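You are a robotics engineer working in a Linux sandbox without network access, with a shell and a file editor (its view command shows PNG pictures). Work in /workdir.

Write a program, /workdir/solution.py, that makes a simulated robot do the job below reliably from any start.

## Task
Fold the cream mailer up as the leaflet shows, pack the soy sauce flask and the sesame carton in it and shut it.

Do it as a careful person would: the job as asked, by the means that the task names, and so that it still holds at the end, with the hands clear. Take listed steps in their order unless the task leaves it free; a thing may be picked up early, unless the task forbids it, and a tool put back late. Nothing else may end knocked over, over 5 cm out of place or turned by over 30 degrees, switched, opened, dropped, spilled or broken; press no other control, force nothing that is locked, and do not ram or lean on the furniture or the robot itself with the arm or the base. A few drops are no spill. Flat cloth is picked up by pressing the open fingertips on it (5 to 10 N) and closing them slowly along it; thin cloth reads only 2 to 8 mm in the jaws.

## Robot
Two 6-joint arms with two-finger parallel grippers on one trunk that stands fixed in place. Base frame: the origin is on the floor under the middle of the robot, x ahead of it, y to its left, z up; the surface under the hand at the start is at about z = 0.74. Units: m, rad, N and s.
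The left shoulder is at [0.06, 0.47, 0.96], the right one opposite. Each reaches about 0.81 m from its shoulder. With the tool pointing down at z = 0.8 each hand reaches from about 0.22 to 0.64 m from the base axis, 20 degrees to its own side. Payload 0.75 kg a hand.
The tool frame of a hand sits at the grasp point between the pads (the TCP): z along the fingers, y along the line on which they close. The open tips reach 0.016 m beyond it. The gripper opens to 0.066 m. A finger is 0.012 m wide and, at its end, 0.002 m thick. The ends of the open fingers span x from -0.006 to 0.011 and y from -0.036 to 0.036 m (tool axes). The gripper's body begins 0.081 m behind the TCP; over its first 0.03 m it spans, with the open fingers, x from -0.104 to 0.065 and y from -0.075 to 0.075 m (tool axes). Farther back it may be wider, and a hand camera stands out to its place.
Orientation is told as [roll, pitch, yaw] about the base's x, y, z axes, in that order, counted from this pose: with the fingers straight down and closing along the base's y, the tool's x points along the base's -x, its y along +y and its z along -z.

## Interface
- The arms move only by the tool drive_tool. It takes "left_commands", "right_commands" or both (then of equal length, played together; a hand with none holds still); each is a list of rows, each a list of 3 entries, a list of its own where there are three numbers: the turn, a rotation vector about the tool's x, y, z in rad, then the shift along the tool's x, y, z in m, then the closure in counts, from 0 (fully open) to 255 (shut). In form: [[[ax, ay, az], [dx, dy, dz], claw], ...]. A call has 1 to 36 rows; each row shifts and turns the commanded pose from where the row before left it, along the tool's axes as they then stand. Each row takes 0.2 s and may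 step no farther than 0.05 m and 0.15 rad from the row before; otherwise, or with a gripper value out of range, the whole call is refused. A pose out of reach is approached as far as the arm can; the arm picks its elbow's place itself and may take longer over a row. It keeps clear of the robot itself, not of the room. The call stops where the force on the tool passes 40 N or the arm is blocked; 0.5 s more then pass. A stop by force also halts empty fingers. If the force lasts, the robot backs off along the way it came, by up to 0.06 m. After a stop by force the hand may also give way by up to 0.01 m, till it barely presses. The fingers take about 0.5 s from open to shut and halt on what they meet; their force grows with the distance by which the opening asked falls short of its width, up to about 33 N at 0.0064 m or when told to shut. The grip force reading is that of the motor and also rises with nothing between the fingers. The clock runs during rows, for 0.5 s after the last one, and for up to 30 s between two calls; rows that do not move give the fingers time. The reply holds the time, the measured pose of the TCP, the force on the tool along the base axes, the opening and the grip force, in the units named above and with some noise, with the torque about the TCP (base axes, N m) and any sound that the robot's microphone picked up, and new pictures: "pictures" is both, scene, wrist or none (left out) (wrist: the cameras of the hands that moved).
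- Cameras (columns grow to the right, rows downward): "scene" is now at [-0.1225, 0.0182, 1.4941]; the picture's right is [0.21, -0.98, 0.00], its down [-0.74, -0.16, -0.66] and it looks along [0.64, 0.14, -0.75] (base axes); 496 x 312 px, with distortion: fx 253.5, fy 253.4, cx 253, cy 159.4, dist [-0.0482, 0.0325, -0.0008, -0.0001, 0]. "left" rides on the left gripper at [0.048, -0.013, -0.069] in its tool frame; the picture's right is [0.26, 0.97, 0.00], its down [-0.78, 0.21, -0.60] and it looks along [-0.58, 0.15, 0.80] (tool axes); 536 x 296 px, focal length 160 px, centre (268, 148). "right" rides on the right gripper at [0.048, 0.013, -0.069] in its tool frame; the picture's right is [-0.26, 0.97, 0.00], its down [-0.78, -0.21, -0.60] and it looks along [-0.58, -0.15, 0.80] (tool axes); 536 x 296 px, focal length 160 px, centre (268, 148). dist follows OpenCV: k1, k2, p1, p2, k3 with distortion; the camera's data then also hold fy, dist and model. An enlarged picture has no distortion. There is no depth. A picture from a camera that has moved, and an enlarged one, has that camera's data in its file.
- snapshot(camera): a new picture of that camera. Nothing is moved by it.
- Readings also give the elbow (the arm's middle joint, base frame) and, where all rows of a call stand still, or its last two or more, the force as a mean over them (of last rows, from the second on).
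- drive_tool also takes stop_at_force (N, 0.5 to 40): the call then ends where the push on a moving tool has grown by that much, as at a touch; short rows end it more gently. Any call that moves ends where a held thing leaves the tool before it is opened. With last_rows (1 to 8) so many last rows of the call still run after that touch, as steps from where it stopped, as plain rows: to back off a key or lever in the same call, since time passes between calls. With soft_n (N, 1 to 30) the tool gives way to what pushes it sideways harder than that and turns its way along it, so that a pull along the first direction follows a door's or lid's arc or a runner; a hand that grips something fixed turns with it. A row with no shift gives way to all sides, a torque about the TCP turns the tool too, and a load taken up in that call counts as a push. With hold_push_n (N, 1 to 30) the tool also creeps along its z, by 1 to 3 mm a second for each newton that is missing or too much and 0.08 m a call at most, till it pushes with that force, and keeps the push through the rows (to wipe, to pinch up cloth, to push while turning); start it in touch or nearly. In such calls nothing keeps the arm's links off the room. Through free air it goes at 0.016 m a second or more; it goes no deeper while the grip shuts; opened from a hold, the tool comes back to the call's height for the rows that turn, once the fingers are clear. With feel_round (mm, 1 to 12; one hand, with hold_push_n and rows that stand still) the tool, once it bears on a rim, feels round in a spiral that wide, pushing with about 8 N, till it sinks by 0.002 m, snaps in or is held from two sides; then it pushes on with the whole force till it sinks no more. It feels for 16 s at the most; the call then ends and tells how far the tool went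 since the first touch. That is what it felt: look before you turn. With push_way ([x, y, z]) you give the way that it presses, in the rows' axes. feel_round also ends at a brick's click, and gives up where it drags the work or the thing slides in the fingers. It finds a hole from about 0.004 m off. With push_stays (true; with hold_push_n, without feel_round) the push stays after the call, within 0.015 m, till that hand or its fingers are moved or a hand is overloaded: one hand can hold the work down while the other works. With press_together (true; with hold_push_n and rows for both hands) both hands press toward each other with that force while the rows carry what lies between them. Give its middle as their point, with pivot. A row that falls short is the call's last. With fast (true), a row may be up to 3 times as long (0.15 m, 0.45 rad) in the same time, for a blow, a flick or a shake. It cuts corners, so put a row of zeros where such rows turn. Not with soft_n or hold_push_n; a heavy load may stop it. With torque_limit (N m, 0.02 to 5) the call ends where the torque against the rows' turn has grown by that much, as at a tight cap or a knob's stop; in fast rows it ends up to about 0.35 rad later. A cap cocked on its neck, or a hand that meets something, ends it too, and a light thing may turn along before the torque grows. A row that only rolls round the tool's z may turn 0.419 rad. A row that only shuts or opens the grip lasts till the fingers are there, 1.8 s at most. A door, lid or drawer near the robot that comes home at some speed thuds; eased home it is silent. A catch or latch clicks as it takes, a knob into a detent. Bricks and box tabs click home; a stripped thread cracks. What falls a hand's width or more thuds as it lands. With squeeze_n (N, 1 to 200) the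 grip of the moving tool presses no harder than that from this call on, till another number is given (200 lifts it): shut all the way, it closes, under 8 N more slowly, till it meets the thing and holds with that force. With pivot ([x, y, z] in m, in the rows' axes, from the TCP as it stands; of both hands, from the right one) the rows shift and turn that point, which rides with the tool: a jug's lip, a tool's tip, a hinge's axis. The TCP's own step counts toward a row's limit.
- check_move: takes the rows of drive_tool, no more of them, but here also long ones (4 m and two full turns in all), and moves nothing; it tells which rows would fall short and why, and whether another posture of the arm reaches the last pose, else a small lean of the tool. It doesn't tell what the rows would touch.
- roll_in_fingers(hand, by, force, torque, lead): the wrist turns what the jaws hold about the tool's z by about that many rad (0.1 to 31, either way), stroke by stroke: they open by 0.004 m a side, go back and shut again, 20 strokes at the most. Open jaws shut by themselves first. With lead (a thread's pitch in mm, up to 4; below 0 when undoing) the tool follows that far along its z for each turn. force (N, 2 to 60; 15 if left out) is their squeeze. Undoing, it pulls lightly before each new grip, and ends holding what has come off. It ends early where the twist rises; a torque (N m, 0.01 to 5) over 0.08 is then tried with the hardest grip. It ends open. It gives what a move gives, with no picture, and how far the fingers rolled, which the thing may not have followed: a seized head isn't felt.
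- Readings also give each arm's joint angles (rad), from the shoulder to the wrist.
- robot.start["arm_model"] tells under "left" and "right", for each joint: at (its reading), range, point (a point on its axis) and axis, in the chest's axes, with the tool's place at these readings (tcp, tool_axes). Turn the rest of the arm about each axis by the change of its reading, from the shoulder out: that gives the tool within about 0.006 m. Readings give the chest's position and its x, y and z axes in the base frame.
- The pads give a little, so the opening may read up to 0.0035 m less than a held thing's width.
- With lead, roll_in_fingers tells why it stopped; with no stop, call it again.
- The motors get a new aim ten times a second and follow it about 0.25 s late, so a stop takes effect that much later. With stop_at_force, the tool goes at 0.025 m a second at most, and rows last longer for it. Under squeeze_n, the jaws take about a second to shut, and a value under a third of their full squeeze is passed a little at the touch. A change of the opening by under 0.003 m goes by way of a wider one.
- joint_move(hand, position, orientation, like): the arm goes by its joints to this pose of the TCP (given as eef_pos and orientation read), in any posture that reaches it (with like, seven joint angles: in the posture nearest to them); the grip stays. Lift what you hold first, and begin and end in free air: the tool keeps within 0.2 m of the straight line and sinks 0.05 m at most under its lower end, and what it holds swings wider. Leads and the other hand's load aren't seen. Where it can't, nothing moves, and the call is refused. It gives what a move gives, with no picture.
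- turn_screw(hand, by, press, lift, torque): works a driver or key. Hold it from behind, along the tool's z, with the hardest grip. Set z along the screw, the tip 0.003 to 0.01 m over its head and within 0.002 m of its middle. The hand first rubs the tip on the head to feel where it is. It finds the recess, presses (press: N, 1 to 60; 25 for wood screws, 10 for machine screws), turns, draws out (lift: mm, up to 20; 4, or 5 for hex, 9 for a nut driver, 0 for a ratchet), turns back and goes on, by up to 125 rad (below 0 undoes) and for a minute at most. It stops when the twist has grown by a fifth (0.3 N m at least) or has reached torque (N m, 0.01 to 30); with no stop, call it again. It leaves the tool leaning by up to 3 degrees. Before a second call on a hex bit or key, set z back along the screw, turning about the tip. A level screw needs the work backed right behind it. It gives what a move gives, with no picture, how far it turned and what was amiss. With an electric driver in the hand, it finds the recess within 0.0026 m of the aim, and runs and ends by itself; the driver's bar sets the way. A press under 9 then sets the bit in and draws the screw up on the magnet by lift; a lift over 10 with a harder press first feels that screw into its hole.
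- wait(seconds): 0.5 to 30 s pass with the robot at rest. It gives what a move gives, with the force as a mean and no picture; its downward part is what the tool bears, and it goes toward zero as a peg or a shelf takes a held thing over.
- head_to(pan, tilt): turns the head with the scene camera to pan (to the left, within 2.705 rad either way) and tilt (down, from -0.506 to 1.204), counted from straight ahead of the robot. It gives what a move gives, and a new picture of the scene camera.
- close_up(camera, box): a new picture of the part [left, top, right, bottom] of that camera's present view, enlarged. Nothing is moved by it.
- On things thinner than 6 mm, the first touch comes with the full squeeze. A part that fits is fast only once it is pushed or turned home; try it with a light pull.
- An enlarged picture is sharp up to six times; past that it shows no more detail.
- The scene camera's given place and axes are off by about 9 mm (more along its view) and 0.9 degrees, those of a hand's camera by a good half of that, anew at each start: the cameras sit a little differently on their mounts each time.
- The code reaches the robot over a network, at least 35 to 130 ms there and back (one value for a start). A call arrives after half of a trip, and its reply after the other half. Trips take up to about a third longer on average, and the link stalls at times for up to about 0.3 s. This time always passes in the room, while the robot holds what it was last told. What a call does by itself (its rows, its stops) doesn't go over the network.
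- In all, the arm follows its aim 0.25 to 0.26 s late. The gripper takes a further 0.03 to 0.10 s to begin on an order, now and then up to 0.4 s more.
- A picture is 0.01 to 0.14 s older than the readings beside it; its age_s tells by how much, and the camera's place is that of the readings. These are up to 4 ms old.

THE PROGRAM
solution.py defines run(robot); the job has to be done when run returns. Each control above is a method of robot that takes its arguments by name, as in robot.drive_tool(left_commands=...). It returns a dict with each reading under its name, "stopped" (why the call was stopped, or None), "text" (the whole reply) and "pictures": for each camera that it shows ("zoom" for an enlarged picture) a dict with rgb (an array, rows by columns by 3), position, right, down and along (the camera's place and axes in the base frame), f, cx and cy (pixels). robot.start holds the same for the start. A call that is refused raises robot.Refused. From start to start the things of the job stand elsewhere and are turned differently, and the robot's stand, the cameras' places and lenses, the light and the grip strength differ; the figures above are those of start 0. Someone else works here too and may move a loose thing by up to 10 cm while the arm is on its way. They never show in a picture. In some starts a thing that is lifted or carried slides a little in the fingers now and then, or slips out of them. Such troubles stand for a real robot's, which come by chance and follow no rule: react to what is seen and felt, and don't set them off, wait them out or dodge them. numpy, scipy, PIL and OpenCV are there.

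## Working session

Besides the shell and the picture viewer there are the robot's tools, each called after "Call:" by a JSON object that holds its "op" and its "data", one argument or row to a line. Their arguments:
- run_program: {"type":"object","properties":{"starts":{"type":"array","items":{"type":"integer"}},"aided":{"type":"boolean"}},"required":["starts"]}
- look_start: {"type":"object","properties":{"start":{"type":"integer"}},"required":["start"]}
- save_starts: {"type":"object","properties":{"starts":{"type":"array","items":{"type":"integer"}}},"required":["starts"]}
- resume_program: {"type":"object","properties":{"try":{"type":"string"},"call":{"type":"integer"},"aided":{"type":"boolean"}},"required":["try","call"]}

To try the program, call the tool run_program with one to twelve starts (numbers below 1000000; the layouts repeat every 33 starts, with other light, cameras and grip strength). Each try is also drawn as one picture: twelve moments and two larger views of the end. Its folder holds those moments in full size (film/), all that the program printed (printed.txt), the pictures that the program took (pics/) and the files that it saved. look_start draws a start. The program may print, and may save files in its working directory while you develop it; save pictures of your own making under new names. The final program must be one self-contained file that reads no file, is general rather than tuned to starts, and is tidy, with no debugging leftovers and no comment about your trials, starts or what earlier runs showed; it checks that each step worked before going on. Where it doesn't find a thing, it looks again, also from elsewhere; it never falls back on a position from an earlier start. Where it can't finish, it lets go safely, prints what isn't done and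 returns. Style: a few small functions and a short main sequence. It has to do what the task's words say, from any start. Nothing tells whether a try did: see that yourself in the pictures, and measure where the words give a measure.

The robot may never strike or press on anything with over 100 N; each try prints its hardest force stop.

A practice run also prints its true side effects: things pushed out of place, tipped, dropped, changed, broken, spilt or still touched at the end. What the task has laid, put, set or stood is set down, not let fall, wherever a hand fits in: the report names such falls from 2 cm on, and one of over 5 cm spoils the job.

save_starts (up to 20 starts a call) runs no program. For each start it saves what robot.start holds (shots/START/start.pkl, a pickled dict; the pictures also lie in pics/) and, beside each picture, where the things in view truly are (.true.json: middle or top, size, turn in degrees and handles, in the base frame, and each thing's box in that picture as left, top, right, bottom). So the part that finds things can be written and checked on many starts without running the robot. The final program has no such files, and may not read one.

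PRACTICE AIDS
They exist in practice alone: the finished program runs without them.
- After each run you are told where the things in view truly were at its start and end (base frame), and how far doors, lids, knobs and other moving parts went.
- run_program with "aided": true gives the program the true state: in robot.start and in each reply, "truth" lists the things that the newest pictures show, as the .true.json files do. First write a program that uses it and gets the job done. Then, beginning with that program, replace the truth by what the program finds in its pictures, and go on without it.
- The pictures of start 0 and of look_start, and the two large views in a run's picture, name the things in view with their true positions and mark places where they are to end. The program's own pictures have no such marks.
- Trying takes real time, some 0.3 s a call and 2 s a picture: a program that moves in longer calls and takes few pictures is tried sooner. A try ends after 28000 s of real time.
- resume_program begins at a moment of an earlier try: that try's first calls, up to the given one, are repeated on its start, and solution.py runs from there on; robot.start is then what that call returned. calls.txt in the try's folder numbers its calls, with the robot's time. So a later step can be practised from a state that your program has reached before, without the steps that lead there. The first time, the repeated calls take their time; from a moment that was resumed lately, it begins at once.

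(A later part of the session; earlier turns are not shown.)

```bash
cd /workdir; cat dev/head.py dev/arm.py
```

```text
"""Folds the cream mailer, packs the soy sauce flask and the sesame carton in it and shuts it.

A model of the blank, with an angle for each crease, is fitted to the pictures before and after each step.
All moves of the hands are given in that model's frame."""
import contextlib
import itertools
import re

import cv2
import numpy as np
from scipy.optimize import least_squares
from scipy.spatial.transform import Rotation

TABLE = 0.74
AHEAD, LEFT, UP = np.eye(3)
DOWN = np.diag([-1.0, 1.0, -1.0])
SIDES = {'left': 1, 'right': -1}
ENDS = {'back': 1, 'front': -1}


class Failed(Exception):
    """A step did not work."""


def require(condition, trouble):
    if not condition:
        raise Failed(trouble)


# ---------------------------------------------------------------- geometry

def unit(v):
    v = np.asarray(v, float)
    return v / np.linalg.norm(v)


def turn(rotvec):
    return cv2.Rodrigues(np.asarray(rotvec, float))[0]


def rotvec(R):
    return Rotation.from_matrix(R).as_rotvec()


def rx(a):
    c, s = np.cos(a), np.sin(a)
    return np.array([[1, 0, 0], [0, c, -s], [0, s, c]])


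def ry(a):
    c, s = np.cos(a), np.sin(a)
    return np.array([[c, 0, s], [0, 1, 0], [-s, 0, c]])


def rz(a):
    c, s = np.cos(a), np.sin(a)
    return np.array([[c, -s, 0], [s, c, 0], [0, 0, 1]])


def frame(R=np.eye(3), p=(0, 0, 0)):
    T = np.eye(4)
    T[:3, :3], T[:3, 3] = R, p
    return T


def apply(T, points):
    return np.asarray(points, float) @ T[:3, :3].T + T[:3, 3]


def planar(x, y, heading):
    return frame(rz(heading), (x, y, TABLE))


def heading_of(T):
    return np.arctan2(T[1, 0], T[0, 0])


def levelled(T):
    """The pose set down on the table."""
    return planar(*T[:2, 3], heading_of(T))


def tool(p, along, camera_side):
    """Fingertip pose at p: the fingers point `along`, the hand's camera lies toward `camera_side`."""
    z = unit(along)
    x = unit(camera_side - z * np.dot(camera_side, z))
    return frame(np.column_stack([x, np.cross(z, x), z]), p)


def shifted(T, by):
    return frame(T[:3, :3], T[:3, 3] + by)


def backed(T, distance):
    return shifted(T, -distance * T[:3, 2])


def between(A, B, t):
    R = A[:3, :3] @ turn(t * rotvec(A[:3, :3].T @ B[:3, :3]))
    return frame(R, A[:3, 3] + t * (B[:3, 3] - A[:3, 3]))


def gap(A, B):
    return np.linalg.norm(A[:3, 3] - B[:3, 3]), np.linalg.norm(rotvec(A[:3, :3].T @ B[:3, :3]))


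def lean(degrees, toward):
    """A direction that leans this far from straight down, toward the given bearing (degrees)."""
    a, b = np.radians(degrees), np.radians(toward)
    return np.array([np.sin(a) * np.cos(b), np.sin(a) * np.sin(b), -np.cos(a)])


# ---------------------------------------------------------------- arms

TIP = 0.016
WRIST_TO_TIP = 0.1997 + TIP
UPPER, UPPER_BEND, FOREARM = np.hypot(0.3, 0.05955), np.arctan2(0.05955, 0.3), 0.3
FLANGE = np.array([[0, 0, 1], [0, 1, 0], [-1, 0, 0.0]])
LOW = np.array([-3.0, -1.78, 0.06, -3.0, -1.80, -3.0])
HIGH = np.array([3.0, 1.19, 3.07, 3.0, 2.16, 3.0])
FRICTION = np.radians([0.1, 0.8, 0.5, 0.25, 0.2, 0.3])
SAG = np.radians([0.0, 0.15, 0.11, 0.7, 0.7, 0.0])
OPEN, SHUT = 0.066, 0.0
HAND = np.array([*itertools.product((-0.028, 0.028), (-0.075, 0.075), (-0.097, -0.125)),
                 *itertools.product((-0.104,), (-0.024, 0.024), (-0.1, -0.15)),
                 *itertools.product((0.065,), (-0.03, 0.03), (-0.083, -0.115))])
PLATFORM = np.array([0.19, 0.84])       # the robot's body reaches this far ahead and this high


def forward(shoulder, q):
    """Fingertip pose, elbow and wrist for the joint angles q."""
    R1 = rz(q[0]) @ ry(q[1])
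    R2 = R1 @ ry(q[2] - np.pi / 2)
    elbow = shoulder + R1 @ (0.05955, 0, 0.3)
    wrist = elbow + R2[:, 0] * FOREARM
    R = R2 @ rx(q[3]) @ ry(q[4]) @ rx(q[5]) @ FLANGE
    return frame(R, wrist + R[:, 2] * WRIST_TO_TIP), elbow, wrist


def inverse(shoulder, T):
    """The postures that give the fingertip pose T, joint limits aside."""
    d = T[:3, 3] - T[:3, 2] * WRIST_TO_TIP - shoulder
    span = np.linalg.norm(d)
    if span > UPPER + FOREARM - 0.004:
        return []
    q0 = np.arctan2(d[1], d[0])
    lift = np.arctan2(d[2], np.hypot(d[0], d[1])) + np.arccos((UPPER ** 2 + span ** 2 - FOREARM ** 2) / (2 * UPPER * span))
    bend = np.pi - np.arccos((UPPER ** 2 + FOREARM ** 2 - span ** 2) / (2 * UPPER * FOREARM))
    q1 = np.pi / 2 - lift - UPPER_BEND
    q2 = bend - lift + np.pi / 2 - q1
    M = (rz(q0) @ ry(q1 + q2 - np.pi / 2)).T @ T[:3, :3] @ FLANGE.T
    pitch = np.arccos(np.clip(M[0, 0], -1, 1))
    return [np.array([q0, q1, q2, np.arctan2(s * M[1, 0], -s * M[2, 0]), s * pitch, np.arctan2(s * M[0, 1], s * M[0, 2])])
            for s in (1, -1)]


def gravity(q, press=0.0):
    """The torque on each joint from the arm's weight, and from pressing down with the fingertips."""
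    T, elbow, wrist = forward(np.zeros(3), q)
    across, along = rz(q[0])[:, 1], unit(wrist - elbow)
    load = -press / 9.81
    hand = 0.81 * (T[:3, :3] @ (-0.018, 0, 0.095)) + load * (T[:3, 3] - wrist)
    fore = 0.73 * 0.185 * along + (0.81 + load) * (wrist - elbow) + hand
    upper = (0.79 * 0.65 + 1.54 + load) * elbow + fore
    pitch_axis = turn(along * q[3]) @ across
    return -9.81 * np.array([0] + [axis @ np.cross(m, UP) for axis, m in
                                   ((across, upper), (across, fore), (along, hand), (pitch_axis, hand))] + [0])


def claw(opening):
    return round(255 * (1 - opening / OPEN))


class Arm:
    """One arm with its calibration, its last readings and its standing command."""

    def __init__(self, name, reading):
        self.name, self.side = name, SIDES[name]
        self.shoulder = np.array([0.06, 0.47 * self.side, 0.96])
        self.signs = np.array([-self.side, 1, 1, -self.side, 1, -self.side])
        self.errors = np.zeros(15)      # joint zeros, shoulder shift, camera shift, camera turn
        self.opening, self.press, self.bias = OPEN, 0.0, 0.0
        self.rest = None                # while it bears something: the pose in which that is set down
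        self.read(reading)
        T = forward(self.shoulder, self.q)[0]
        self.mount = np.linalg.inv(T) @ Camera(reading['pictures'][name]).pose
        self.command = self.q.copy()
        self.lead = np.zeros(6)
        self.aim = self.pose

    def read(self, reading):
        self.q = np.delete(reading[self.name + '_joint angles'], 2) * self.signs
        tcp = frame(Rotation.from_euler('xyz', reading[self.name + '_orientation']).as_matrix() @ DOWN, reading[self.name + '_eef_pos'])
        exact = inverse(self.shoulder, shifted(tcp, tcp[:3, 2] * TIP))
        if exact and abs(self.q[4]) > 0.15:
            self.q = min(exact, key=lambda q: np.abs(q - self.q).max())
        self.width = reading[self.name + '_grip_width']

    def pose_at(self, q, errors=None):
        errors = self.errors if errors is None else errors
        return forward(self.shoulder + errors[6:9], q + errors[:6])[0]

    def camera_at(self, q, errors=None):
        errors = self.errors if errors is None else errors
        return self.pose_at(q, errors) @ self.mount @ frame(turn(errors[12:]), errors[9:12])

    @property
    def pose(self):
        return self.pose_at(self.q)

    def postures(self, T):
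        """The readings, within the joints' limits, at which the fingertips are truly at T."""
        found = [q - self.errors[:6] for q in inverse(self.shoulder + self.errors[6:9], T)]
        return [q for q in found if np.all(q > LOW) and np.all(q < HIGH)]

    def posture(self, T):
        found = [q for q in self.postures(T) if q[4] > 0]
        require(found, f'the {self.name} arm cannot reach {T[:3, 3].round(3)}')
        return found[0]

    def ease(self, T):
        """The least margin of T: to full stretch and the robot's body (in dm), to the joints' limits and a straight wrist (in rad)."""
        room = 10 * (apply(T, HAND)[:, ::2] - PLATFORM).max(1).min()
        reach = 10 * (UPPER + FOREARM - 0.005 - np.linalg.norm(T[:3, 3] - T[:3, 2] * WRIST_TO_TIP - self.shoulder - self.errors[6:9]))
        postures = [q - self.errors[:6] for q in inverse(self.shoulder + self.errors[6:9], T)[:1]]
        return min([room, reach] + [min(*(q - LOW), *(HIGH - q), q[4] - 0.15) for q in postures])

    def tcp(self, q):
        T = forward(self.shoulder, q)[0]
        return shifted(T, -TIP * T[:3, 2])

    def line(self, pose=None, opening=None, press=None):
        """The way from the present aim to a new one, as a function of 0..1. Wide turns follow the joints."""
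        A, v, a = self.aim, self.opening, self.press
        B, w, b = (old if new is None else new for old, new in zip((A, v, a), (pose, opening, press)))
        first = self.posture(A)
        last = self.posture(B)

        def point(t):
            T = between(A, B, t)
            if gap(A, B)[1] > 0.6:
                T[:3, :3] = self.pose_at(first + t * (last - first))[:3, :3]
            return T, v + t * (w - v), a + t * (b - a)
        return point

    def target(self, T, opening, press):
        """The command that takes the fingertips on to T, leading each joint by its friction and its load."""
        last, q = self.posture(self.aim), self.posture(T)
        require(np.abs(q - last).max() < 1.5, f'the {self.name} wrist would have to flip')
        free = np.array([1, not press, not press, 1, 1, 1])
        self.lead = np.clip(self.lead + 4 * free * (q - last), -FRICTION, FRICTION)
        self.aim, self.opening, self.press = T, opening, press
        return q + self.lead - SAG * gravity(q, press) + (self.bias, 0, 0, 0, 0, 0), opening

    def row(self, command, opening):
        step = np.linalg.inv(self.tcp(self.command)) @ self.tcp(command)
        self.command = command
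        return [rotvec(step[:3, :3]).tolist(), step[:3, 3].tolist(), claw(opening)]


def at(pose=None, opening=None, press=None):
    """A way point; what is left out stays as it is."""
    return pose, opening, press


PINCH, PINCHED = [at(opening=SHUT), at(), at()], 0.0012


class Rig:
    """Both arms and the cameras."""

    def __init__(self, robot):
        self.robot = robot
        self.left, self.right = Arm('left', robot.start), Arm('right', robot.start)
        self.arms = (self.left, self.right)
        self.scene = Camera(robot.start['pictures']['scene'])
        self.clicks = 0

    def note(self, reply):
        self.clicks += ' '.join(re.findall('heard:.*', reply['text'])).count('click')
        for arm in self.arms:
            arm.read(reply)
        return reply

    def wait(self, seconds):
        self.note(self.robot.wait(seconds=seconds))

    def view(self):
        """A new picture of the scene camera."""
        return Camera(self.robot.snapshot(camera='scene')['pictures']['scene'], self.scene.pose)

    def hand_view(self, arm):
        return Camera(self.robot.snapshot(camera=arm.name)['pictures'][arm.name], arm.camera_at(arm.q))

    def zoom(self, points, margin=4):
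        """An enlarged picture of the points, by the scene camera."""
        wide, pixels = self.scene, self.scene.project(points)
        low, high = pixels.min(0) - margin, pixels.max(0) + margin
        size = np.minimum(wide.size * max(((high - low) / wide.size).max(), 1 / 6), wide.size)
        low = np.clip((low + high - size) / 2, 0, wide.size - size)
        return Camera(self.robot.close_up(camera='scene', box=np.r_[low, low + size].astype(int).tolist())['pictures']['zoom'], wide.pose)

    def turn_head(self, point):
        d = point - self.scene.pose[:3, 3]
        reply = self.robot.head_to(pan=float(np.arctan2(d[1], d[0])), tilt=float(min(np.arctan2(-d[2], np.hypot(d[0], d[1])), 1.2)))
        self.scene = Camera(reply['pictures']['scene'])

    def jump(self, arm, T):
        """Go by the joints, through free air."""
        require(arm.postures(T), f'the {arm.name} arm cannot reach {T[:3, 3].round(3)}')
        q = max(arm.postures(T), key=lambda q: q[4])
        arm.lead = FRICTION * np.sign(q - arm.q)
        command = q + arm.lead - SAG * gravity(q)
        tcp = arm.tcp(command)
        reply = self.note(self.robot.joint_move(hand=arm.name, position=tcp[:3, 3].tolist(),
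                                                orientation=Rotation.from_matrix(tcp[:3, :3] @ DOWN).as_euler('xyz').tolist(),
                                                like=np.insert(command * arm.signs, 2, 0).tolist()))
        arm.command, arm.aim = command, T
        if reply['stopped']:
            self.slacken()
            raise Failed('a move was stopped: ' + reply['stopped'])

    def slacken(self):
        """Any stop leaves both arms commanded to where they are."""
        for arm in self.arms:
            arm.command = arm.q - SAG * gravity(arm.q)

    def back_off(self, arm, opening):
        """Open the jaws and draw the hand straight back, even from a pose at the end of the arm's reach."""
        rows = [[[0, 0, 0], [0, 0, -0.015 * (row > 1)], claw(opening)] for row in range(7)]
        self.note(self.robot.drive_tool(**{arm.name + '_commands': rows}))
        arm.command = arm.q - SAG * gravity(arm.q)
        arm.aim, arm.opening, arm.press = arm.pose, opening, 0.0

    def play(self, targets):
        """Send the arms' commands. Where it stops merely because a grip has run empty, the move is taken up again."""
        while any(targets.values()):
            rows = {arm.name + '_commands': [arm.row(*t) for t in some[:36]] for arm, some in targets.items()}
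            reply = self.note(self.robot.drive_tool(**rows))
            stopped = ' '.join(re.findall('.*out of reach.*', reply['text'])) or reply['stopped']
            if not stopped:
                targets = {arm: some[36:] for arm, some in targets.items()}
                continue
            count, row = max(map(len, targets.values())), re.search(r'row (\d+)', stopped)
            targets = {arm: targets.get(arm, [(arm.command, arm.opening)] * count)[int(row[1]) - 1 if row else 0:] for arm in self.arms}
            self.slacken()
            for arm, some in targets.items():
                command, opening = some[0]
                some[:0] = [(arm.command + t * (command - arm.command), opening) for t in (1 / 3, 2 / 3)]
            if 'left the tool' not in stopped:
                for arm, some in targets.items():
                    arm.opening, arm.press = some[0][1], 0.0
                raise Failed('a move was stopped: ' + stopped)

    def move(self, paths, step=0.025):
        """Take each arm through its way points, in step with the other."""
        rows = {arm: [] for arm in paths}
        for leg in range(max(len(path) for path in paths.values())):
            lines, count = {}, 1
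            for arm, path in paths.items():
                point = path[leg] if leg < len(path) else at()
                lines[arm] = arm.line(*point) if isinstance(point, tuple) else arm.line(point)
                samples = [lines[arm](t) for t in np.linspace(0, 1, 7)]
                for (A, _, a), (B, _, b) in zip(samples, samples[1:]):
                    count = max(count, int(np.ceil(6 * np.max(np.r_[gap(A, B), abs(b - a)] / (step, 0.125, 8.1)))))
            for arm, line in lines.items():
                rows[arm] += [arm.target(*line(t)) for t in np.arange(1, count + 1) / count]
        self.play(rows)

    def insist(self, arm, path):
        """Push through the way points one by one, making up for the soft waist joint's give."""
        for point in path:
            self.move({arm: [point]})
            arm.bias += np.clip(1.2 * (arm.posture(arm.aim)[0] - arm.q[0]), -0.03, 0.03)
            arm.bias = np.clip(arm.bias, -0.075, 0.075)

    def touch(self, arm, T, way=()):
        """Set the fingertips down gently at T. Returns how far from T they came to rest."""
        self.move({arm: [*way] + [shifted(T, height * UP) for height in (0.016, 0.007, 0.003, 0.001)] + [at(T, press=2)]})
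        offset = arm.pose[:3, 3] - T[:3, 3]
        arm.aim = shifted(T, offset)
        return offset


def park(rig, arm):
    rig.jump(arm, tool((0.30, 0.45 * arm.side, 1.0), -UP, -AHEAD))


def withdraw(arm, opening):
    """The way points on which a hand lets go and leaves the work."""
    return [at(opening=opening, press=0), at(), backed(arm.aim, 0.075), shifted(arm.aim, (-0.02, 0.2 * arm.side, 0.13))]


def let_go(rig):
    """From any state: set down what is borne, open the hands and take them away."""
    for arm in rig.arms:
        arm.aim, arm.bias = arm.pose, 0.0
    for arm in sorted(rig.arms, key=lambda arm: arm.rest is not None):
        if arm.rest is not None and arm.width > PINCHED:
            high = max(arm.aim[2, 3], arm.rest[2, 3] + 0.09)
            try_move(rig, arm, [shifted(T, (high - T[2, 3]) * UP) for T in (arm.aim, arm.rest)] + [arm.rest])
        arm.rest = None
        *back, away = withdraw(arm, min(arm.width + 0.025, OPEN))
        if not try_move(rig, arm, back):
            rig.back_off(arm, min(arm.width + 0.025, OPEN))
        try_move(rig, arm, [away])
        with contextlib.suppress(Failed, rig.robot.Refused):
            park(rig, arm)


def try_move(rig, arm, path):
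    try:
        rig.move({arm: path})
        return True
    except (Failed, rig.robot.Refused):
        arm.aim = arm.pose
        return False
```

```bash
cd /workdir; cat dev/fold.py
```

```text
# ---------------------------------------------------------------- the front and back walls

def hover(rig, box, arm, place, opening):
    """Bring the hand to this place by the mailer, and follow the mailer if it was moved meanwhile. Returns the mailer's pose."""
    for _ in range(3):
        M = box.pose
        rig.move({arm: [at(M @ place, opening)]})
        if gap(M, box.look())[0] < 0.005:
            break
    return box.pose


def straddle(x, edge, opening, tilt):
    """The upright hand with its outer fingertip at a left ear's edge; a tilt above 0 turns both about the ear's crease."""
    dip, rise = np.radians(min(tilt, 0)), np.radians(max(tilt, 0))
    inner = (x, edge - opening - EAR_ROOT, max(CARD, -opening * np.sin(dip)))
    return frame(rx(rise), (0, EAR_ROOT, 0)) @ frame(rx(dip), inner) @ tool((0, opening / 2, 0), -UP, -AHEAD)


def raise_ear(rig, box, end, dip):
    """Press on a flat left ear with one finger, squeeze its edge with the other and tilt it up. Tells whether it came along."""
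    arm, ear, x = rig.left, f'left {end} ear', ENDS[end] * 0.09
    start = straddle(x, EAR_TIP + 0.003, OPEN, dip)
    M = hover(rig, box, arm, shifted(start, 0.07 * UP), OPEN)
    off = rig.touch(arm, M @ start, [M @ shifted(start, 0.07 * UP)])
    M = shifted(M, off - 0.5 * M[:3, 1] * (off @ M[:3, 1]))
    rig.move({arm: [at(press=10), at(press=18)]})
    dip -= np.clip(np.degrees(np.arcsin(arm.pose[2, 1])) - dip, -1, 1)
    bite = [(0, 0.0625), (0, 0.059), (0, 0.056), (0, 0.056), (0.9, 0.052), (1.8, 0.048), (1.8, 0.048)]
    rig.move({arm: [at(M @ straddle(x, EAR_TIP, opening, dip + more), opening) for more, opening in bite]})
    rig.move({arm: [M @ straddle(x, EAR_TIP, 0.048, tilt) for tilt in np.linspace(3, 54, 9)] + [at(press=14)] + [at()] * 6})
    caught = arm.width > 0.0483
    loose = M @ straddle(x, EAR_TIP + OPEN - 0.048, OPEN, 54)
    above = shifted(M @ straddle(x, EAR_TIP + 0.02, OPEN, 18), 0.07 * UP)
    rig.move({arm: [at(loose, press=0), at(opening=OPEN), backed(loose, 0.02), above]})
    box.expect({ear: 25 * caught})
    box.look(ear)
    return caught or box.bend(ear) > 0


def ear_grip(end, wall):
    """The left hand's pose on the left ear of the front or back wall, with the wall raised by this angle."""
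    name, sign, slant = f'left {end} ear', ENDS[end], np.radians(40)
    ear = np.interp(wall, (0, 30, 90, 150, 170), (47, 38, 3, -17, -35))
    grip = tool((sign * 0.096, 0.128, CARD / 2), (-sign * np.sin(slant), -np.cos(slant), 0), sign * AHEAD)
    return folded({end: wall, name: ear})[name] @ grip


def take_ear(rig, box, end):
    """Come in from the left, a finger on either side of the raised ear's tip, and pinch it. Tells whether it is in the jaws."""
    M, wall = box.pose, box.bend(end)
    grip, tip = ear_grip(end, wall), (EAR_TIP - EAR_ROOT) * np.sin(np.radians(box[f'left {end} ear']))
    outside = M @ shifted(grip, (0, 0.045, 0 if wall else max(tip - 0.02, 0.003)))
    rig.move({rig.left: [at(shifted(outside, 0.05 * UP), 0.05), shifted(outside, 0.01 * UP), outside, M @ shifted(grip, 0.003 * UP)]})
    rig.move({rig.left: [at(M @ grip, SHUT), at(), at()]})
    if rig.left.width > PINCHED:
        return True
    leave_ear(rig, M)
    return False


def leave_ear(rig, M):
    outside = shifted(rig.left.aim, 0.045 * M[:3, 1])
    rig.move({rig.left: [at(opening=0.045), outside, shifted(outside, 0.04 * UP)]})


def draw_blank(rig, box, stage):
    """Till the mailer lies well for this stage, draw it along with the left fingertips pressed on its left side panel."""
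    arm, grip = rig.left, tool((0.04, 0.205, CARD), lean(22, -120), -LEFT)
    for _ in range(4):
        M = box.pose
        goal = M if stage.ease(M) > 0.08 else stage.better(M, (0.06, -0.06, 0), (0, 1, 1))
        if stage.cost(M) - stage.cost(goal) < 0.05:
            return
        off = rig.touch(arm, M @ grip, [at(shifted(M @ grip, 0.1 * UP), SHUT)])
        way = [shifted(between(M, goal, t) @ grip, off) for t in np.linspace(0.125, 1, 8)]
        rig.move({arm: [at(press=8), *way, at(press=3), at(press=0)]})
        rig.move({arm: [shifted(arm.aim, 0.1 * UP)]})
        box.expect(pose=goal)
        box.look()


def take_wall_by_ear(rig, box, end, stage):
    """Unless the wall or its left ear is already up, that ear is raised first. Tells whether it is in the jaws."""
    ear = f'left {end} ear'
    for dip in (-2.4, -3.1, -1.7, -2.4, -3.8, -1.0):
        box.look(ear, end, ear)
        if not box.bend(end):
            draw_blank(rig, box, stage)
        if (box.bend(end) or box.bend(ear) or raise_ear(rig, box, end, dip)) and take_ear(rig, box, end):
            return True
    return False


def raise_wall(rig, box, end, stage, onward):
    """Fold the front or back wall up by its left ear, far enough for it to stay, while taking the mailer to the next stage's place."""
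    arm, goal = rig.left, onward.place
    require(take_wall_by_ear(rig, box, end, stage), f'the {end} wall could not be taken by its ear')
    walls = [wall for wall in np.r_[10, 20:80:3, np.linspace(80, 165, 15)] if wall > box[end] + 5]
    rig.move({arm: [onward.approach(box.pose, np.interp(wall, (20, 80), (0, 1))) @ ear_grip(end, wall) for wall in walls]})
    box.expect({'back': 80, end: 86, f'left {end} ear': 3, f'right {end} ear': -10}, goal)
    rig.wait(12)
    rig.move({arm: [goal @ ear_grip(end, wall) for wall in np.linspace(157, 92, 8)]})
    leave_ear(rig, goal)
    box.look(end)
    require(box[end] > 81, f'the {end} wall does not stand')


# ---------------------------------------------------------------- the ears

PANEL_HOLD = tool((0, -0.19, CARD), lean(22, 90), -LEFT)


def hold_panel(rig, box):
    """The right hand presses the flat right side panel on the table."""
    rig.touch(rig.right, hover(rig, box, rig.right, shifted(PANEL_HOLD, 0.1 * UP), OPEN) @ PANEL_HOLD)
    rig.move({rig.right: [at(press=20)]})
    return box.look()


def leave_panel(rig):
    rig.move({rig.right: [at(press=0), shifted(rig.right.aim, 0.05 * UP), shifted(rig.right.aim, 0.13 * UP - 0.17 * LEFT)]})


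def ear_push(side, end, wall, angle):
    """The pose of the shut fingertips behind an ear that stands at this angle."""
    s, name = SIDES[side], f'{side} {end} ear'
    radius = np.interp(angle, (-28, 90), (0.046, 0.038))
    bearing = np.interp(angle, (0, 155), (93, 76) if end == 'back' else (80, 97))
    point = apply(folded({end: wall, name: angle})[name], (ENDS[end] * 0.083, s * (EAR_ROOT + radius), -0.004))
    give = np.interp(angle, (5, 50, 95, 140), (0, 0.011, 0.009, 0)) * (side == 'right')     # the lifted mailer yields to the push
    return tool(point - ENDS[end] * give * AHEAD, lean(57, -s * bearing), -AHEAD)


def fold_ear(rig, arm, M, end, wall):
    """Push an ear in far past the right angle, and hold it there till its crease has set."""
    def push(angle, out=0.0, up=0.0):
        return M @ shifted(ear_push(arm.name, end, wall, angle), (0, arm.side * out, up))

    rig.move({arm: [at(push(-28, 0.04, 0.07), SHUT), push(-28, 0.03, 0.01), push(-28)] + [push(angle) for angle in range(-10, 156, 15)]})
    short = gap(arm.pose, arm.aim)[0]
    rig.wait(7)
    rig.move({arm: [push(angle) for angle in (140, 120, 95, 70)] + [push(70, 0.05, 0.07)]})
    require(short < 0.024, f'the {arm.name} {end} ear does not give way')


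def check_ear(box, side, end, held=False):
    ear = f'{side} {end} ear'
    box.expect({ear: 90})
    box.look(ear, held=held)
    require(box[ear] > 78, f'the {ear} is not folded in')


def fold_left_ears(rig, box, stage):
    box.look()
    draw_blank(rig, box, stage)
    hold_panel(rig, box)
    for end, wall in (('back', 76), ('front', 78)):
        fold_ear(rig, rig.left, box.pose, end, wall)
        box.expect({end: 74})
        check_ear(box, 'left', end)
    leave_panel(rig)


# ---------------------------------------------------------------- the side walls

TILT, SLANT, LIFT = 10, 14, 0.11
SPRING = 0.014      # tipped by its lid, the mailer slides this far to the front as its back wall springs back


def lid_grip(side, wall, lid):
    s = SIDES[side]
    return folded({'back': wall, 'lid': lid})['lid'] @ tool((0.19, s * 0.064, CARD / 2), (-0.17, -s, 0), s * AHEAD)


def take_lid(rig, box, arm, wall):
    """Pinch the lid from the side, over its wing. Returns the mailer's pose."""
    grip = lid_grip(arm.name, wall, 0)
    M = hover(rig, box, arm, shifted(backed(grip, 0.11), 0.03 * UP), OPEN)
    rig.move({arm: [M @ backed(grip, 0.09), M @ grip, *PINCH]})
    require(arm.width > PINCHED, 'the lid is not in the jaws')
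    return M


def leave_lid(arm):
    return [at(press=0), at(opening=0.04), at(), backed(arm.aim, 0.11)]


def tilted(M, degrees):
    """The mailer tipped on its right ears."""
    pivot, R = np.array([0, -0.13, 0]), rx(np.radians(degrees))
    return M @ frame(R, pivot - R @ pivot)


def panel_grip(outer, top, inner):
    """The left hand's pose on the left side panel's end."""
    slant = np.radians(SLANT)
    grip = tool((-0.018, 0.208, CARD / 2), (np.sin(slant), -np.cos(slant), 0), -AHEAD)
    return folded({'left outer': outer, 'left top': top, 'left inner': inner})['left inner'] @ grip


def take_panel(rig, M, outer):
    """Come in along the left side panel of the tipped mailer, and pinch its end."""
    grip = tilted(M, TILT) @ panel_grip(outer, 0, 20)
    _, out, up = (M[:3, :3] @ rx(np.radians(outer))).T
    outside = shifted(grip, 0.06 * out - 0.005 * up)
    rig.move({rig.left: [at(shifted(outside, 0.07 * up[2] * UP), OPEN), outside, shifted(grip, -0.005 * up), at(grip, SHUT), at(), at()]})
    require(rig.left.width > PINCHED, 'the left side panel is not in the jaws')


def raise_left_side(rig, box, goal):
    """The right hand tips the mailer by its lid for the left one to take the side panel, which is bent up as both set it down."""
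    L, R = rig.arms
    box.look('left outer')
    wall = box['back']
    M = take_lid(rig, box, R, wall)
    rig.move({R: [at(press=6)] + [M @ lid_grip('right', wall + t * (90 - wall), -12 * t) for t in (0.33, 0.67, 1)]})
    box.expect({'back': 80})
    M = box.look(held=True)
    hold, outer = np.linalg.inv(M) @ R.aim, box.bend('left outer')
    rig.move({R: [at(press=0)] + [tilted(M, angle) @ hold for angle in (3, 6, TILT, TILT, TILT)]})
    take_panel(rig, M, outer)
    ahead = shifted(goal, SPRING * goal[:3, 0])
    steps = [(t, tilted(between(M, ahead, t), TILT * min(1, 1.6 * (1 - t)))) for t in np.linspace(0.1, 1, 10)]
    rig.move({R: [T @ hold for _, T in steps] + [at(press=7)],
              L: [T @ panel_grip(outer + (90 - outer) * t, 8 * t, 20 - 8 * t) for t, T in steps]})
    box.expect({'back': 86, 'front': 80, 'left outer': 47}, goal)
    rig.move({R: [goal @ lid_grip('right', wall, -12) for wall in (97, 104)] + [at()] * 6})
    rig.move({R: [at(goal @ lid_grip('right', 86, 0), press=0)]})
    rig.move({R: leave_lid(R)})
    rig.move({L: [ahead @ panel_grip(outer, 3, 7) for outer in (78, 68, 58, 48)] + [at(opening=0.04)]})
    rig.move({L: [backed(L.aim, 0.05)]})
    box.look('left outer')
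    require(box['left outer'] > 35 and box['back'] > 82.5, 'the left side does not stay up')


def nudge_front(rig, box):
    """Push the front wall upright."""
    def tips(x, z):
        return box.pose @ tool((x, 0.05, z), lean(20, -90), -AHEAD)

    rig.move({rig.left: [at(tips(-0.105, 0.13), SHUT), tips(-0.105, 0.05), tips(-0.085, 0.048), tips(-0.066, 0.048), at(), at()]})
    rig.move({rig.left: [tips(-0.08, 0.05), tips(-0.09, 0.06), tips(-0.09, 0.13)]})
    box.expect({'front': 87})
    box.look()
    require(box['front'] > 82, 'the front wall leans out')


def roll_grip(M, side, outer, fold):
    """The hand at a side panel whose outer wall is raised, and inner wall folded, by these angles.

    At first the shut fingers bear the panel from below; in the end the jaws sit astride its top."""
    s, depth = SIDES[side], 0.035
    panels = folded({side + ' outer': outer, side + ' top': fold / 2, side + ' inner': fold / 2})
    slope = np.radians(max(outer + fold, 55))
    a = apply(panels[side + ' outer'], (-0.026, s * (0.1653 - depth), 0))
    b = apply(panels[side + ' inner'], (-0.026, s * 0.2362, 0)) - (0.064 - depth) * np.array([0, s * np.cos(slope), np.sin(slope)])
    tilt, opening = np.radians(np.interp(outer, (45, 80), (57, 65))), np.interp(outer, (40, 78), (SHUT, OPEN))
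    if fold > 45:
        tilt, opening = min(np.arctan2(b[2] - a[2], s * (a[1] - b[1])), tilt), min(np.linalg.norm(b - a), OPEN)
    return at(M @ frame(rx(-s * tilt), b) @ tool((0, s * opening / 2, 0), lean(SLANT, 0), -AHEAD), opening)


def wall_grip(M, side, opening, height, tilt=0):
    """The jaws astride a side wall, with the outer fingertip on it at this height."""
    s = SIDES[side]
    hand = tool((0, -s * opening / 2, 0), lean(SLANT, 0), -AHEAD)
    return at(M @ frame(rx(-s * np.radians(tilt)), (-0.016, s * 0.1, height)) @ hand, opening)


def get_under(rig, arm, M, outer):
    under, out = roll_grip(M, arm.name, outer, 0.3 * outer)[0], arm.side * M[:3, 1]
    rig.move({arm: [at(shifted(under, 0.065 * out + 0.07 * UP), SHUT), shifted(under, 0.065 * out), under]})


def latch(rig, arm, M):
    """Squeeze the rolled inner wall against the outer one and work it down. Tells whether both tabs clicked."""
    def astride(*grip):
        return wall_grip(M, arm.name, *grip)

    clicks = rig.clicks
    rig.move({arm: [astride(*grip) for grip in ((0.042, 0.036, 8), (0.04, 0.02), (0.03, 0.02), (0.03, 0.02), (0.023, 0.021),
                                                (0.019, 0.023), (0.016, 0.026), (0.0125, 0.028))]})
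    for opening in (0.009, 0.008, 0.009, 0.007, 0.009, 0.006):
        rig.move({arm: [at(opening=opening), at(), at()]})
        if arm.width > 0.0115:
            rig.move({arm: [astride(opening, 0.036), at()]})
        rig.move({arm: [astride(opening, 0.022), astride(opening, 0.016), at(press=7), at(press=13), at()]})
        thickness = arm.width
        rig.move({arm: [at(opening=0.0125, press=0), at()]})
        if rig.clicks >= clicks + 2:
            return True
        rig.move({arm: [astride(0.0125, 0.03)]})
    require(0.007 < thickness < 0.0115, f'the {arm.name} wall is not doubled')
    return False


def stands(box, side):
    """Whether a side wall is upright, as only a rolled one stays."""
    return box[side + ' outer'] > 80


def roll(rig, box, arm):
    """Stand the outer wall up, roll the inner wall over the ears and latch it.

    A wall that has stood by itself is only worked down once more: its tabs may be home already."""
    M, side, stood = box.pose, arm.name, stands(box, arm.name)
    if stood:
        astride = wall_grip(M, side, 0.042, 0.036)[0]
        rig.move({arm: [at(backed(astride, 0.075), 0.062), astride]})
    else:
        rig.move({arm: [roll_grip(M, side, *angles) for angles in [(45, 14), (55, 18), (66, 22), (78, 27), (88, 35)] +
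                        [(91, fold) for fold in (50, 62, 74, 86, 95)] + [(89, fold) for fold in range(105, 146, 10)]]})
        box.expect({side + ' outer': 55, side + ' top': 45, side + ' inner': 55})
    require(latch(rig, arm, M) or stood, f'the {side} tabs were not heard to click')
    latched = {'outer': 90, 'top': 83, 'inner': 97, 'back ear': 90, 'front ear': 90}
    box.expect({f'{side} {name}': angle for name, angle in latched.items()}, lock=True)
    box.expect({'front': 85, 'back': 85.5})


def roll_left_side(rig, box):
    arm = rig.left
    box.look('left outer')
    hold_panel(rig, box)
    nudge_front(rig, box)
    if not stands(box, 'left'):
        get_under(rig, arm, box.pose, 30)
    roll(rig, box, arm)
    rig.move({arm: withdraw(arm, 0.03)[:3]})
    leave_panel(rig)


def take_wall(rig, box):
    """The left hand grips the finished left wall. Returns its pose on the mailer."""
    arm = rig.left
    grip = wall_grip(np.eye(4), 'left', 0.0125, 0.026)[0]
    M = hover(rig, box, arm, backed(grip, 0.075), 0.034)
    rig.move({arm: [M @ grip, at(opening=0.0125), *PINCH]})
    require(0.006 < arm.width < 0.013, 'the left wall is not in the jaws')
    arm.aim = arm.pose
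    return np.linalg.inv(box.look(held=True)) @ arm.aim


def borne(arm, hold):
    """The pose of the mailer that this hand has by a wall."""
    require(arm.width > 0.006, 'the mailer slipped')
    return arm.pose @ np.linalg.inv(hold)


def fold_right_ears(rig, box, hold, goal):
    """Lift the mailer to where the right hand reaches its ears, fold them, and set it down with its side panel on that hand."""
    L, R = rig.arms
    rig.move({L: [shifted(box.pose, LIFT * UP) @ hold, shifted(goal, LIFT * UP) @ hold]})
    box.expect(pose=borne(L, hold))
    box.look(held=True)
    for end in ENDS:
        fold_ear(rig, R, borne(L, hold), end, 85)
        box.expect(pose=borne(L, hold))
        check_ear(box, 'right', end, held=True)
    get_under(rig, R, borne(L, hold), -5)
    steps = [(t, shifted(goal, (1 - t) * LIFT * UP)) for t in np.linspace(1 / 6, 1, 6)]
    rig.move({L: [T @ hold for _, T in steps] + [at(press=10)], R: [roll_grip(T, 'right', 42 * t, 13 * t) for t, T in steps]})


def raise_right_side(rig, box, goal):
    """The left hand takes the mailer to the goal and holds it there; the right one gets under the side panel."""
    L, R = rig.arms
    box.look('right outer')
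    hold, home = take_wall(rig, box), box.pose
    L.rest = home @ hold
    try:
        if box['right outer'] < 35:
            fold_right_ears(rig, box, hold, goal)
        else:
            rig.move({L: [goal @ hold, at(press=10)]})
            if not stands(box, 'right'):
                get_under(rig, R, goal, 30)
    finally:
        box.expect(pose=between(home, goal, 0.5))       # whether put back or lost on the way, it is sought from here
    box.expect(pose=levelled(borne(L, hold)))
    L.rest = None


def roll_right_side(rig, box, goal):
    raise_right_side(rig, box, goal)
    roll(rig, box, rig.right)
    rig.move({arm: withdraw(arm, 0.03) for arm in rig.arms})
    box.expect({'back': 86.5}, lock=True)
    box.expect({'lid': 0})
    box.look()


def bring_box(rig, box, stage):
    """Unless the open box stands well for this stage, slide it there by its left wall."""
    if stage.ease(box.look()) < 0.07:
        hold = take_wall(rig, box)
        goal = stage.better(box.pose)
        rig.move({rig.left: [between(box.pose, goal, t) @ hold for t in np.linspace(0.2, 1, 5)]})
        rig.move({rig.left: withdraw(rig.left, 0.03)})
        box.expect(pose=goal)
```

```bash
cd /workdir; cat dev/model.py dev/vision.py dev/goods.py; ls runs/083_start20 runs/083_start20/pics | head -80
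```

```text
# ---------------------------------------------------------------- the mailer
# Its frame: origin on the table under the floor's middle, x toward the lid, y to the left, z up.

def mirrored(outline):
    return [(x, -y) for x, y in reversed(outline)]


def whole(half):
    return half + mirrored(half)


def make_panels():
    """name: (parent, a point on the crease, the crease's axis, outline in the flat blank)"""
    ear = [(0.0622, 0.095), (0.0622, 0.145), (0.0664, 0.1494), (0.1074, 0.1494), (0.1216, 0.1246), (0.1234, 0.095)]
    panels = {
        'floor': (None, (0, 0), (1, 0), whole([(-0.059, 0.0982), (0.059, 0.0982)])),
        'front': ('floor', (-0.059, 0), (0, 1),
                  whole([(-0.1146, 0.002), (-0.118, 0.008), (-0.1254, 0.011), (-0.1254, 0.095), (-0.059, 0.095)])),
        'back': ('floor', (0.059, 0), (0, -1), whole([(0.059, 0.095), (0.1259, 0.095)])),
        'lid': ('back', (0.1259, 0), (0, -1), whole([(0.1259, 0.087), (0.2406, 0.087)])),
        'flap': ('lid', (0.2406, 0), (0, -1), whole([(0.2406, 0.0822), (0.2806, 0.0822), (0.2886, 0.0802), (0.295, 0.076),
                                                     (0.2994, 0.0698), (0.3016, 0.0602)])),
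    }
    for side, s in SIDES.items():
        for name, parent, y, outline in (
            ('front ear', 'front', 0.095, [(-x, y) for x, y in reversed(ear)]),
            ('back ear', 'back', 0.095, ear),
            ('outer', 'floor', 0.0982, [(-0.0595, 0.0982), (-0.0603, 0.1653), (0.0603, 0.1653), (0.0595, 0.0982)]),
            ('top', side + ' outer', 0.1653, [(-0.0559, 0.1653), (-0.0558, 0.1722), (0.0558, 0.1722), (0.0559, 0.1653)]),
            ('inner', side + ' top', 0.1722, [(-0.0558, 0.1722), (-0.0532, 0.2362), (0.0532, 0.2362), (0.0558, 0.1722)]),
            ('wing', 'lid', 0.087, [(0.1292, 0.087), (0.1306, 0.0966), (0.134, 0.105), (0.141, 0.1154), (0.151, 0.1256),
                                    (0.1674, 0.138), (0.1776, 0.1446), (0.214, 0.1446), (0.2346, 0.087)]),
        ):
            panels[f'{side} {name}'] = parent, (0, s * y), (s, 0), outline if s > 0 else mirrored(outline)
    return panels


def within(outline, point):
    return cv2.pointPolygonTest(np.float32(outline) * 1000, tuple(1000.0 * np.asarray(point)), False) >= 0


def rectangle(x0, y0, x1, y1):
    return [(x0, y1), (x1, y1), (x1, y0), (x0, y0)]


def around(loop, step=0.006):
    """Points along a clockwise outline, each with its outward normal."""
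    loop = np.array(loop)
    for a, b in zip(loop, np.roll(loop, -1, 0)):
        length = np.linalg.norm(b - a)
        count = int(length / step + 0.3)
        for t in (np.arange(count) + 0.5) / max(count, 1):
            yield a + t * (b - a), np.array([a[1] - b[1], b[0] - a[0]]) / length


def is_card(point):
    return any(within(panel[3], point) for panel in PANELS.values()) and not any(within(slot, point) for slot in SLOTS)


CARD, EAR_ROOT, EAR_TIP = 0.003, 0.095, 0.1494
PANELS = make_panels()
SLOTS = [rectangle(x - 0.0125, y - 0.0026, x + 0.0125, y + 0.0026) for x in (-0.031, 0.031) for y in (-0.0916, 0.0916)]
EDGES = ([(name, *edge) for name, panel in PANELS.items() for edge in around(panel[3])] +
         [('floor', point, -normal) for slot in SLOTS for point, normal in around(slot)])
RIM = [(name, point, normal) for name, point, normal in EDGES if not is_card(point + 0.004 * normal)]


def folded(angles):
    """For each panel, the transform from the flat blank to where it is with the creases at these angles (degrees)."""
    frames = {None: np.eye(4)}
    for name, (parent, point, axis, _) in PANELS.items():
        R, p = turn(np.radians(angles.get(name, 0)) * np.array([*axis, 0])), np.array([*point, CARD / 2])
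        frames[name] = frames[parent] @ frame(R, p - R @ p)
    return frames


# ---------------------------------------------------------------- cameras

class Camera:
    """A picture with the pose and lens that it was taken with."""

    def __init__(self, picture, pose=None):
        self.rgb = picture['rgb']
        self.size = np.array(self.rgb.shape[1::-1])
        self.focal = np.array([picture['f'], picture.get('fy', picture['f'])])
        self.centre = np.array([picture['cx'], picture['cy']])
        self.dist = picture.get('dist')
        axes = np.column_stack([picture['right'], picture['down'], picture['along']])
        self.pose = frame(Rotation.from_matrix(axes).as_matrix(), picture['position']) if pose is None else pose

    def project(self, points, pose=None):
        pose = self.pose if pose is None else pose
        d = (np.asarray(points, float) - pose[:3, 3]) @ pose[:3, :3]
        xy = d[..., :2] / np.maximum(d[..., 2:], 0.01)
        if self.dist is not None:
            r2 = np.minimum((xy ** 2).sum(-1, keepdims=True), 3)
            xy = xy * (1 + self.dist[0] * r2 + self.dist[1] * r2 ** 2)
        return xy * self.focal + self.centre

    def sees(self, pixels, margin=3):
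        return np.all((pixels > margin) & (pixels < self.size - 1 - margin), -1)

    def sample(self, pixels):
        return cv2.remap(self.rgb.astype(np.float32), np.float32(pixels), None, cv2.INTER_LINEAR)


def edge_normals(camera, pose, points, tangents, outward):
    """The pixels of points on edges, and the edges' outward normals in the picture."""
    pixels = camera.project(points, pose)
    along = camera.project(points + 0.001 * tangents, pose) - pixels
    normals = along[:, ::-1] * (-1, 1) / np.maximum(np.linalg.norm(along, axis=1, keepdims=True), 1e-9)
    return pixels, normals * np.sign(((camera.project(points + 0.001 * outward, pose) - pixels) * normals).sum(1, keepdims=True))


def find_edges(camera, pose, points, tangents, outward, reach):
    """Where the card's bright edge lies near each model point: pixels, their normals, and which were found."""
    pixels, normals = edge_normals(camera, pose, points, tangents, outward)
    steps = np.arange(-reach - 3, reach + 3.01, 0.5)
    colours = camera.sample(pixels[:, None] + steps[None, :, None] * normals[:, None])
    drop = cv2.GaussianBlur(colours[:, :-2, 2] - colours[:, 2:, 2], (5, 1), 1.0)
    k, i = drop[:, 5:-5].argmax(1) + 5, np.arange(len(points))
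    before, peak, after = drop[i, k - 1], drop[i, k], drop[i, k + 1]
    offset = steps[k + 1] + 0.5 * np.clip(0.5 * (before - after) / np.minimum(before - 2 * peak + after, -1e-6), -1, 1)
    found = pixels + offset[:, None] * normals
    beyond = colours[i, np.minimum(k + 7, len(steps) - 1)].max(1)
    return found, normals, (peak > 10) & (beyond > 45) & camera.sees(found)


def flat_rim(T):
    """The flat blank's edge points, their tangents and outward normals, for the mailer pose T."""
    points = apply(T, [(*p, CARD) for _, p, _ in RIM])
    outward = np.array([(*n, 0) for _, _, n in RIM]) @ T[:3, :3].T
    return points, np.cross(UP, outward), outward


def fit_rim(cameras, model, x, spread, reaches):
    """Adjust the parameters x so that the model's edges lie on those in the pictures.

    model(x) gives, for each picture, the camera's pose and the edge points, tangents and normals.
    Returns x and, for each picture, how many points fit."""
    origin = np.array(x, float)
    for reach in reaches:
        found = [find_edges(c, *m, reach) for c, m in zip(cameras, model(x))]

        def misses(x):
            return [((c.project(m[1][ok], m[0]) - pixels[ok]) * normals[ok]).sum(1)
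                    for c, m, (pixels, normals, ok) in zip(cameras, model(x), found)]

        def costs(x):
            miss = np.concatenate(misses(x)) / (reach / 5)
            return np.r_[np.sign(miss) * np.sqrt(np.log1p(miss ** 2)), (x - origin) / spread]

        x = least_squares(costs, x, x_scale=spread, max_nfev=8).x
    return x, [int((np.abs(m) < 0.8).sum()) for m in misses(x)]


def nudged(pose, x):
    return frame(turn(x[3:6]) @ pose[:3, :3], pose[:3, 3] + x[:3])


def locate_camera(camera, mailer):
    """The pose of a hand camera that sees the flat blank, and how many edge points fit it."""
    rim, best = flat_rim(mailer), (0, camera.pose)
    for guess in np.r_[np.zeros((1, 3)), 0.06 * np.eye(3), -0.06 * np.eye(3)]:
        x, (count,) = fit_rim([camera], lambda x: [(nudged(camera.pose, x), *rim)], np.r_[0, 0, 0, guess],
                              np.array([0.01] * 3 + [0.04] * 3), (20, 12, 8, 5, 3, 2))
        if count > best[0]:
            best = count, nudged(camera.pose, x)
    return best


# ---------------------------------------------------------------- finding the goods

BOARD = 0.008
AREA, AREA_SIZE, CELL = np.array([0.17, -0.55]), (0.58, 0.85), 0.003


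def colour_map(camera, height):
    """The table from above: its brightness and its log green/red and blue/green, each against the wood's."""
    view, seen = top_view(camera, AREA, AREA_SIZE, CELL, TABLE + height)
    logs = np.log(view + 4)
    colours = np.dstack([logs[..., 0], np.diff(logs)])
    wooden = seen & (colours[..., 1] < -0.09) & (colours[..., 2] < -0.2)
    return (colours - np.median(colours[wooden], 0)).transpose(2, 0, 1)


def find_board(rig):
    """The corners of the yellow board."""
    bright, green, blue = colour_map(rig.view(), BOARD)
    yellow = cv2.morphologyEx(np.uint8((bright > -0.5) & (green > 0.025) & (blue < -0.08)), cv2.MORPH_OPEN, np.ones((3, 3)))
    count, labels, stats, _ = cv2.connectedComponentsWithStats(cv2.dilate(yellow, np.ones((15, 15))))
    require(count > 1, 'the board was not found')
    cells = np.argwhere(yellow & (labels == 1 + stats[1:, cv2.CC_STAT_AREA].argmax()))
    return AREA + CELL * cv2.boxPoints(cv2.minAreaRect(np.float32(cells)))


def close_view(rig, pose, reach=0.09):
    return rig.zoom(apply(pose, [(-reach, 0, 0), (reach, 0, 0)]))


class Item:
    """A flat thing with a white label and a patch of strong colour. Its frame: origin under its middle, x along it."""

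    def __init__(self, name, outline, label, height, coloured, patch, off_middle):
        self.name, self.height = name, height
        self.coloured, self.patch = coloured, patch     # the patch's colour test and its area
        self.off_middle = off_middle                    # how far from the middle the patch may lie
        self.outline, self.label = ([np.c_[v, np.zeros(len(v))] for v in zip(*around(loop, 0.005))] for loop in (outline, label))

    def edges(self, camera, T):
        """Its edge points as the camera sees them, with their tangents and their normals toward the darker side."""
        points, normals = self.outline
        far = ((apply(np.linalg.inv(T), camera.pose[:3, 3]) - points) * normals).sum(1) < 0
        points = np.r_[points + np.outer(np.where(far, self.height - 0.002, 0.002), UP), self.label[0] + self.height * UP]
        normals = np.r_[-normals, self.label[1]] @ T[:3, :3].T
        return apply(T, points), np.cross(UP, normals), normals

    def match(self, camera, pose, reach, sweep):
        """How well it matches the picture (0 to 1) at its best pose near the given one, and that pose."""
        for step in (0.003, 0.001):
            score, pose = Contrast(camera, pose[:3, 3], step).search(lambda T: self.edges(camera, T), pose, reach, sweep, 0.05)
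            reach, sweep = 0.004, 0.1
        return score, pose

    def lies_at(self, camera, pose):
        score, seen = self.match(camera, pose, 0.018, 0.2)
        return score > 0.26 and gap(seen, pose)[0] < 0.009

    def spots(self, camera):
        """The three places where its colour shows most."""
        patches = cv2.GaussianBlur(np.float32(self.coloured(*colour_map(camera, BOARD + self.height))), (0, 0), 0.008 / CELL)
        for _ in range(3):
            row, column = np.unravel_index(patches.argmax(), patches.shape)
            cv2.circle(patches, (int(column), int(row)), int(0.06 / CELL), 0, -1)
            yield shifted(planar(*(AREA + CELL * np.array([row, column])), 0), BOARD * UP)

    def find(self, rig):
        """Its pose on the board or on the table. Where the scene camera does not show it, the right hand's camera looks from above."""
        board = find_board(rig)
        for place in (None, (0.36, -0.28), (0.45, -0.15), (0.33, -0.1)):
            if place:
                rig.jump(rig.right, tool((*place, 0.95), lean(27, 60), UP))
            wide = rig.hand_view(rig.right) if place else rig.view()
            for spot in self.spots(wide):
                pose = self.match(wide if place else close_view(rig, spot, 0.13), spot, self.off_middle, np.pi)[1]
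                pose = pose if within(board, pose[:2, 3]) else levelled(pose)
                score, pose = self.match(wide if place else close_view(rig, pose), pose, 0.015, 0.1)
                if score > 0.33:
                    return pose
        raise Failed(f'the {self.name} was not found')


def red(bright, green, blue):
    return (bright > -0.7) & (green < -0.3) & (blue > -0.2)


def orange(bright, green, blue):
    return (bright > -0.3) & (green < -0.04) & (blue < -0.17)


FLASK = Item('soy sauce flask', whole([(-0.0595, 0.024), (0.03, 0.024), (0.03, 0.008), (0.0595, 0.01)]),
             rectangle(-0.048, -0.0185, 0.016, 0.0185), 0.022, red, 0.00035, 0.063)
CARTON = Item('sesame carton', rectangle(-0.0425, -0.026, 0.0425, 0.026),
              [(-0.0095 + 0.018 * np.cos(a), -0.018 * np.sin(a)) for a in np.arange(20) * np.pi / 10], 0.02, orange, 0.0042, 0.045)
runs/083_start20:
calls.txt
film
film.png
pics
printed.txt
solution.py

runs/083_start20/pics:
000_left.json
000_left.png
000_right.json
000_right.png
000_scene.json
000_scene.png
003_scene.json
003_scene.png
004_scene.json
004_scene.png
005_zoom.json
005_zoom.png
006_zoom.json
006_zoom.png
008_left.json
008_left.png
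010_left.json
010_left.png
013_left.json
013_left.png
015_left.json
015_left.png
018_left.json
018_left.png
020_left.json
020_left.png
023_left.json
023_left.png
025_zoom.json
025_zoom.png
026_zoom.json
026_zoom.png
029_right.json
029_right.png
031_right.json
031_right.png
033_right.json
033_right.png
036_right.json
036_right.png
038_right.json
038_right.png
041_right.json
041_right.png
043_right.json
043_right.png
045_zoom.json
045_zoom.png
054_zoom.json
054_zoom.png
057_right.json
057_right.png
059_right.json
059_right.png
061_right.json
061_right.png
064_right.json
064_right.png
066_right.json
066_right.png
069_right.json
069_right.png
071_right.json
071_right.png
073_zoom.json
073_zoom.png
082_zoom.json
082_zoom.png
085_right.json
085_right.png
087_right.json
```

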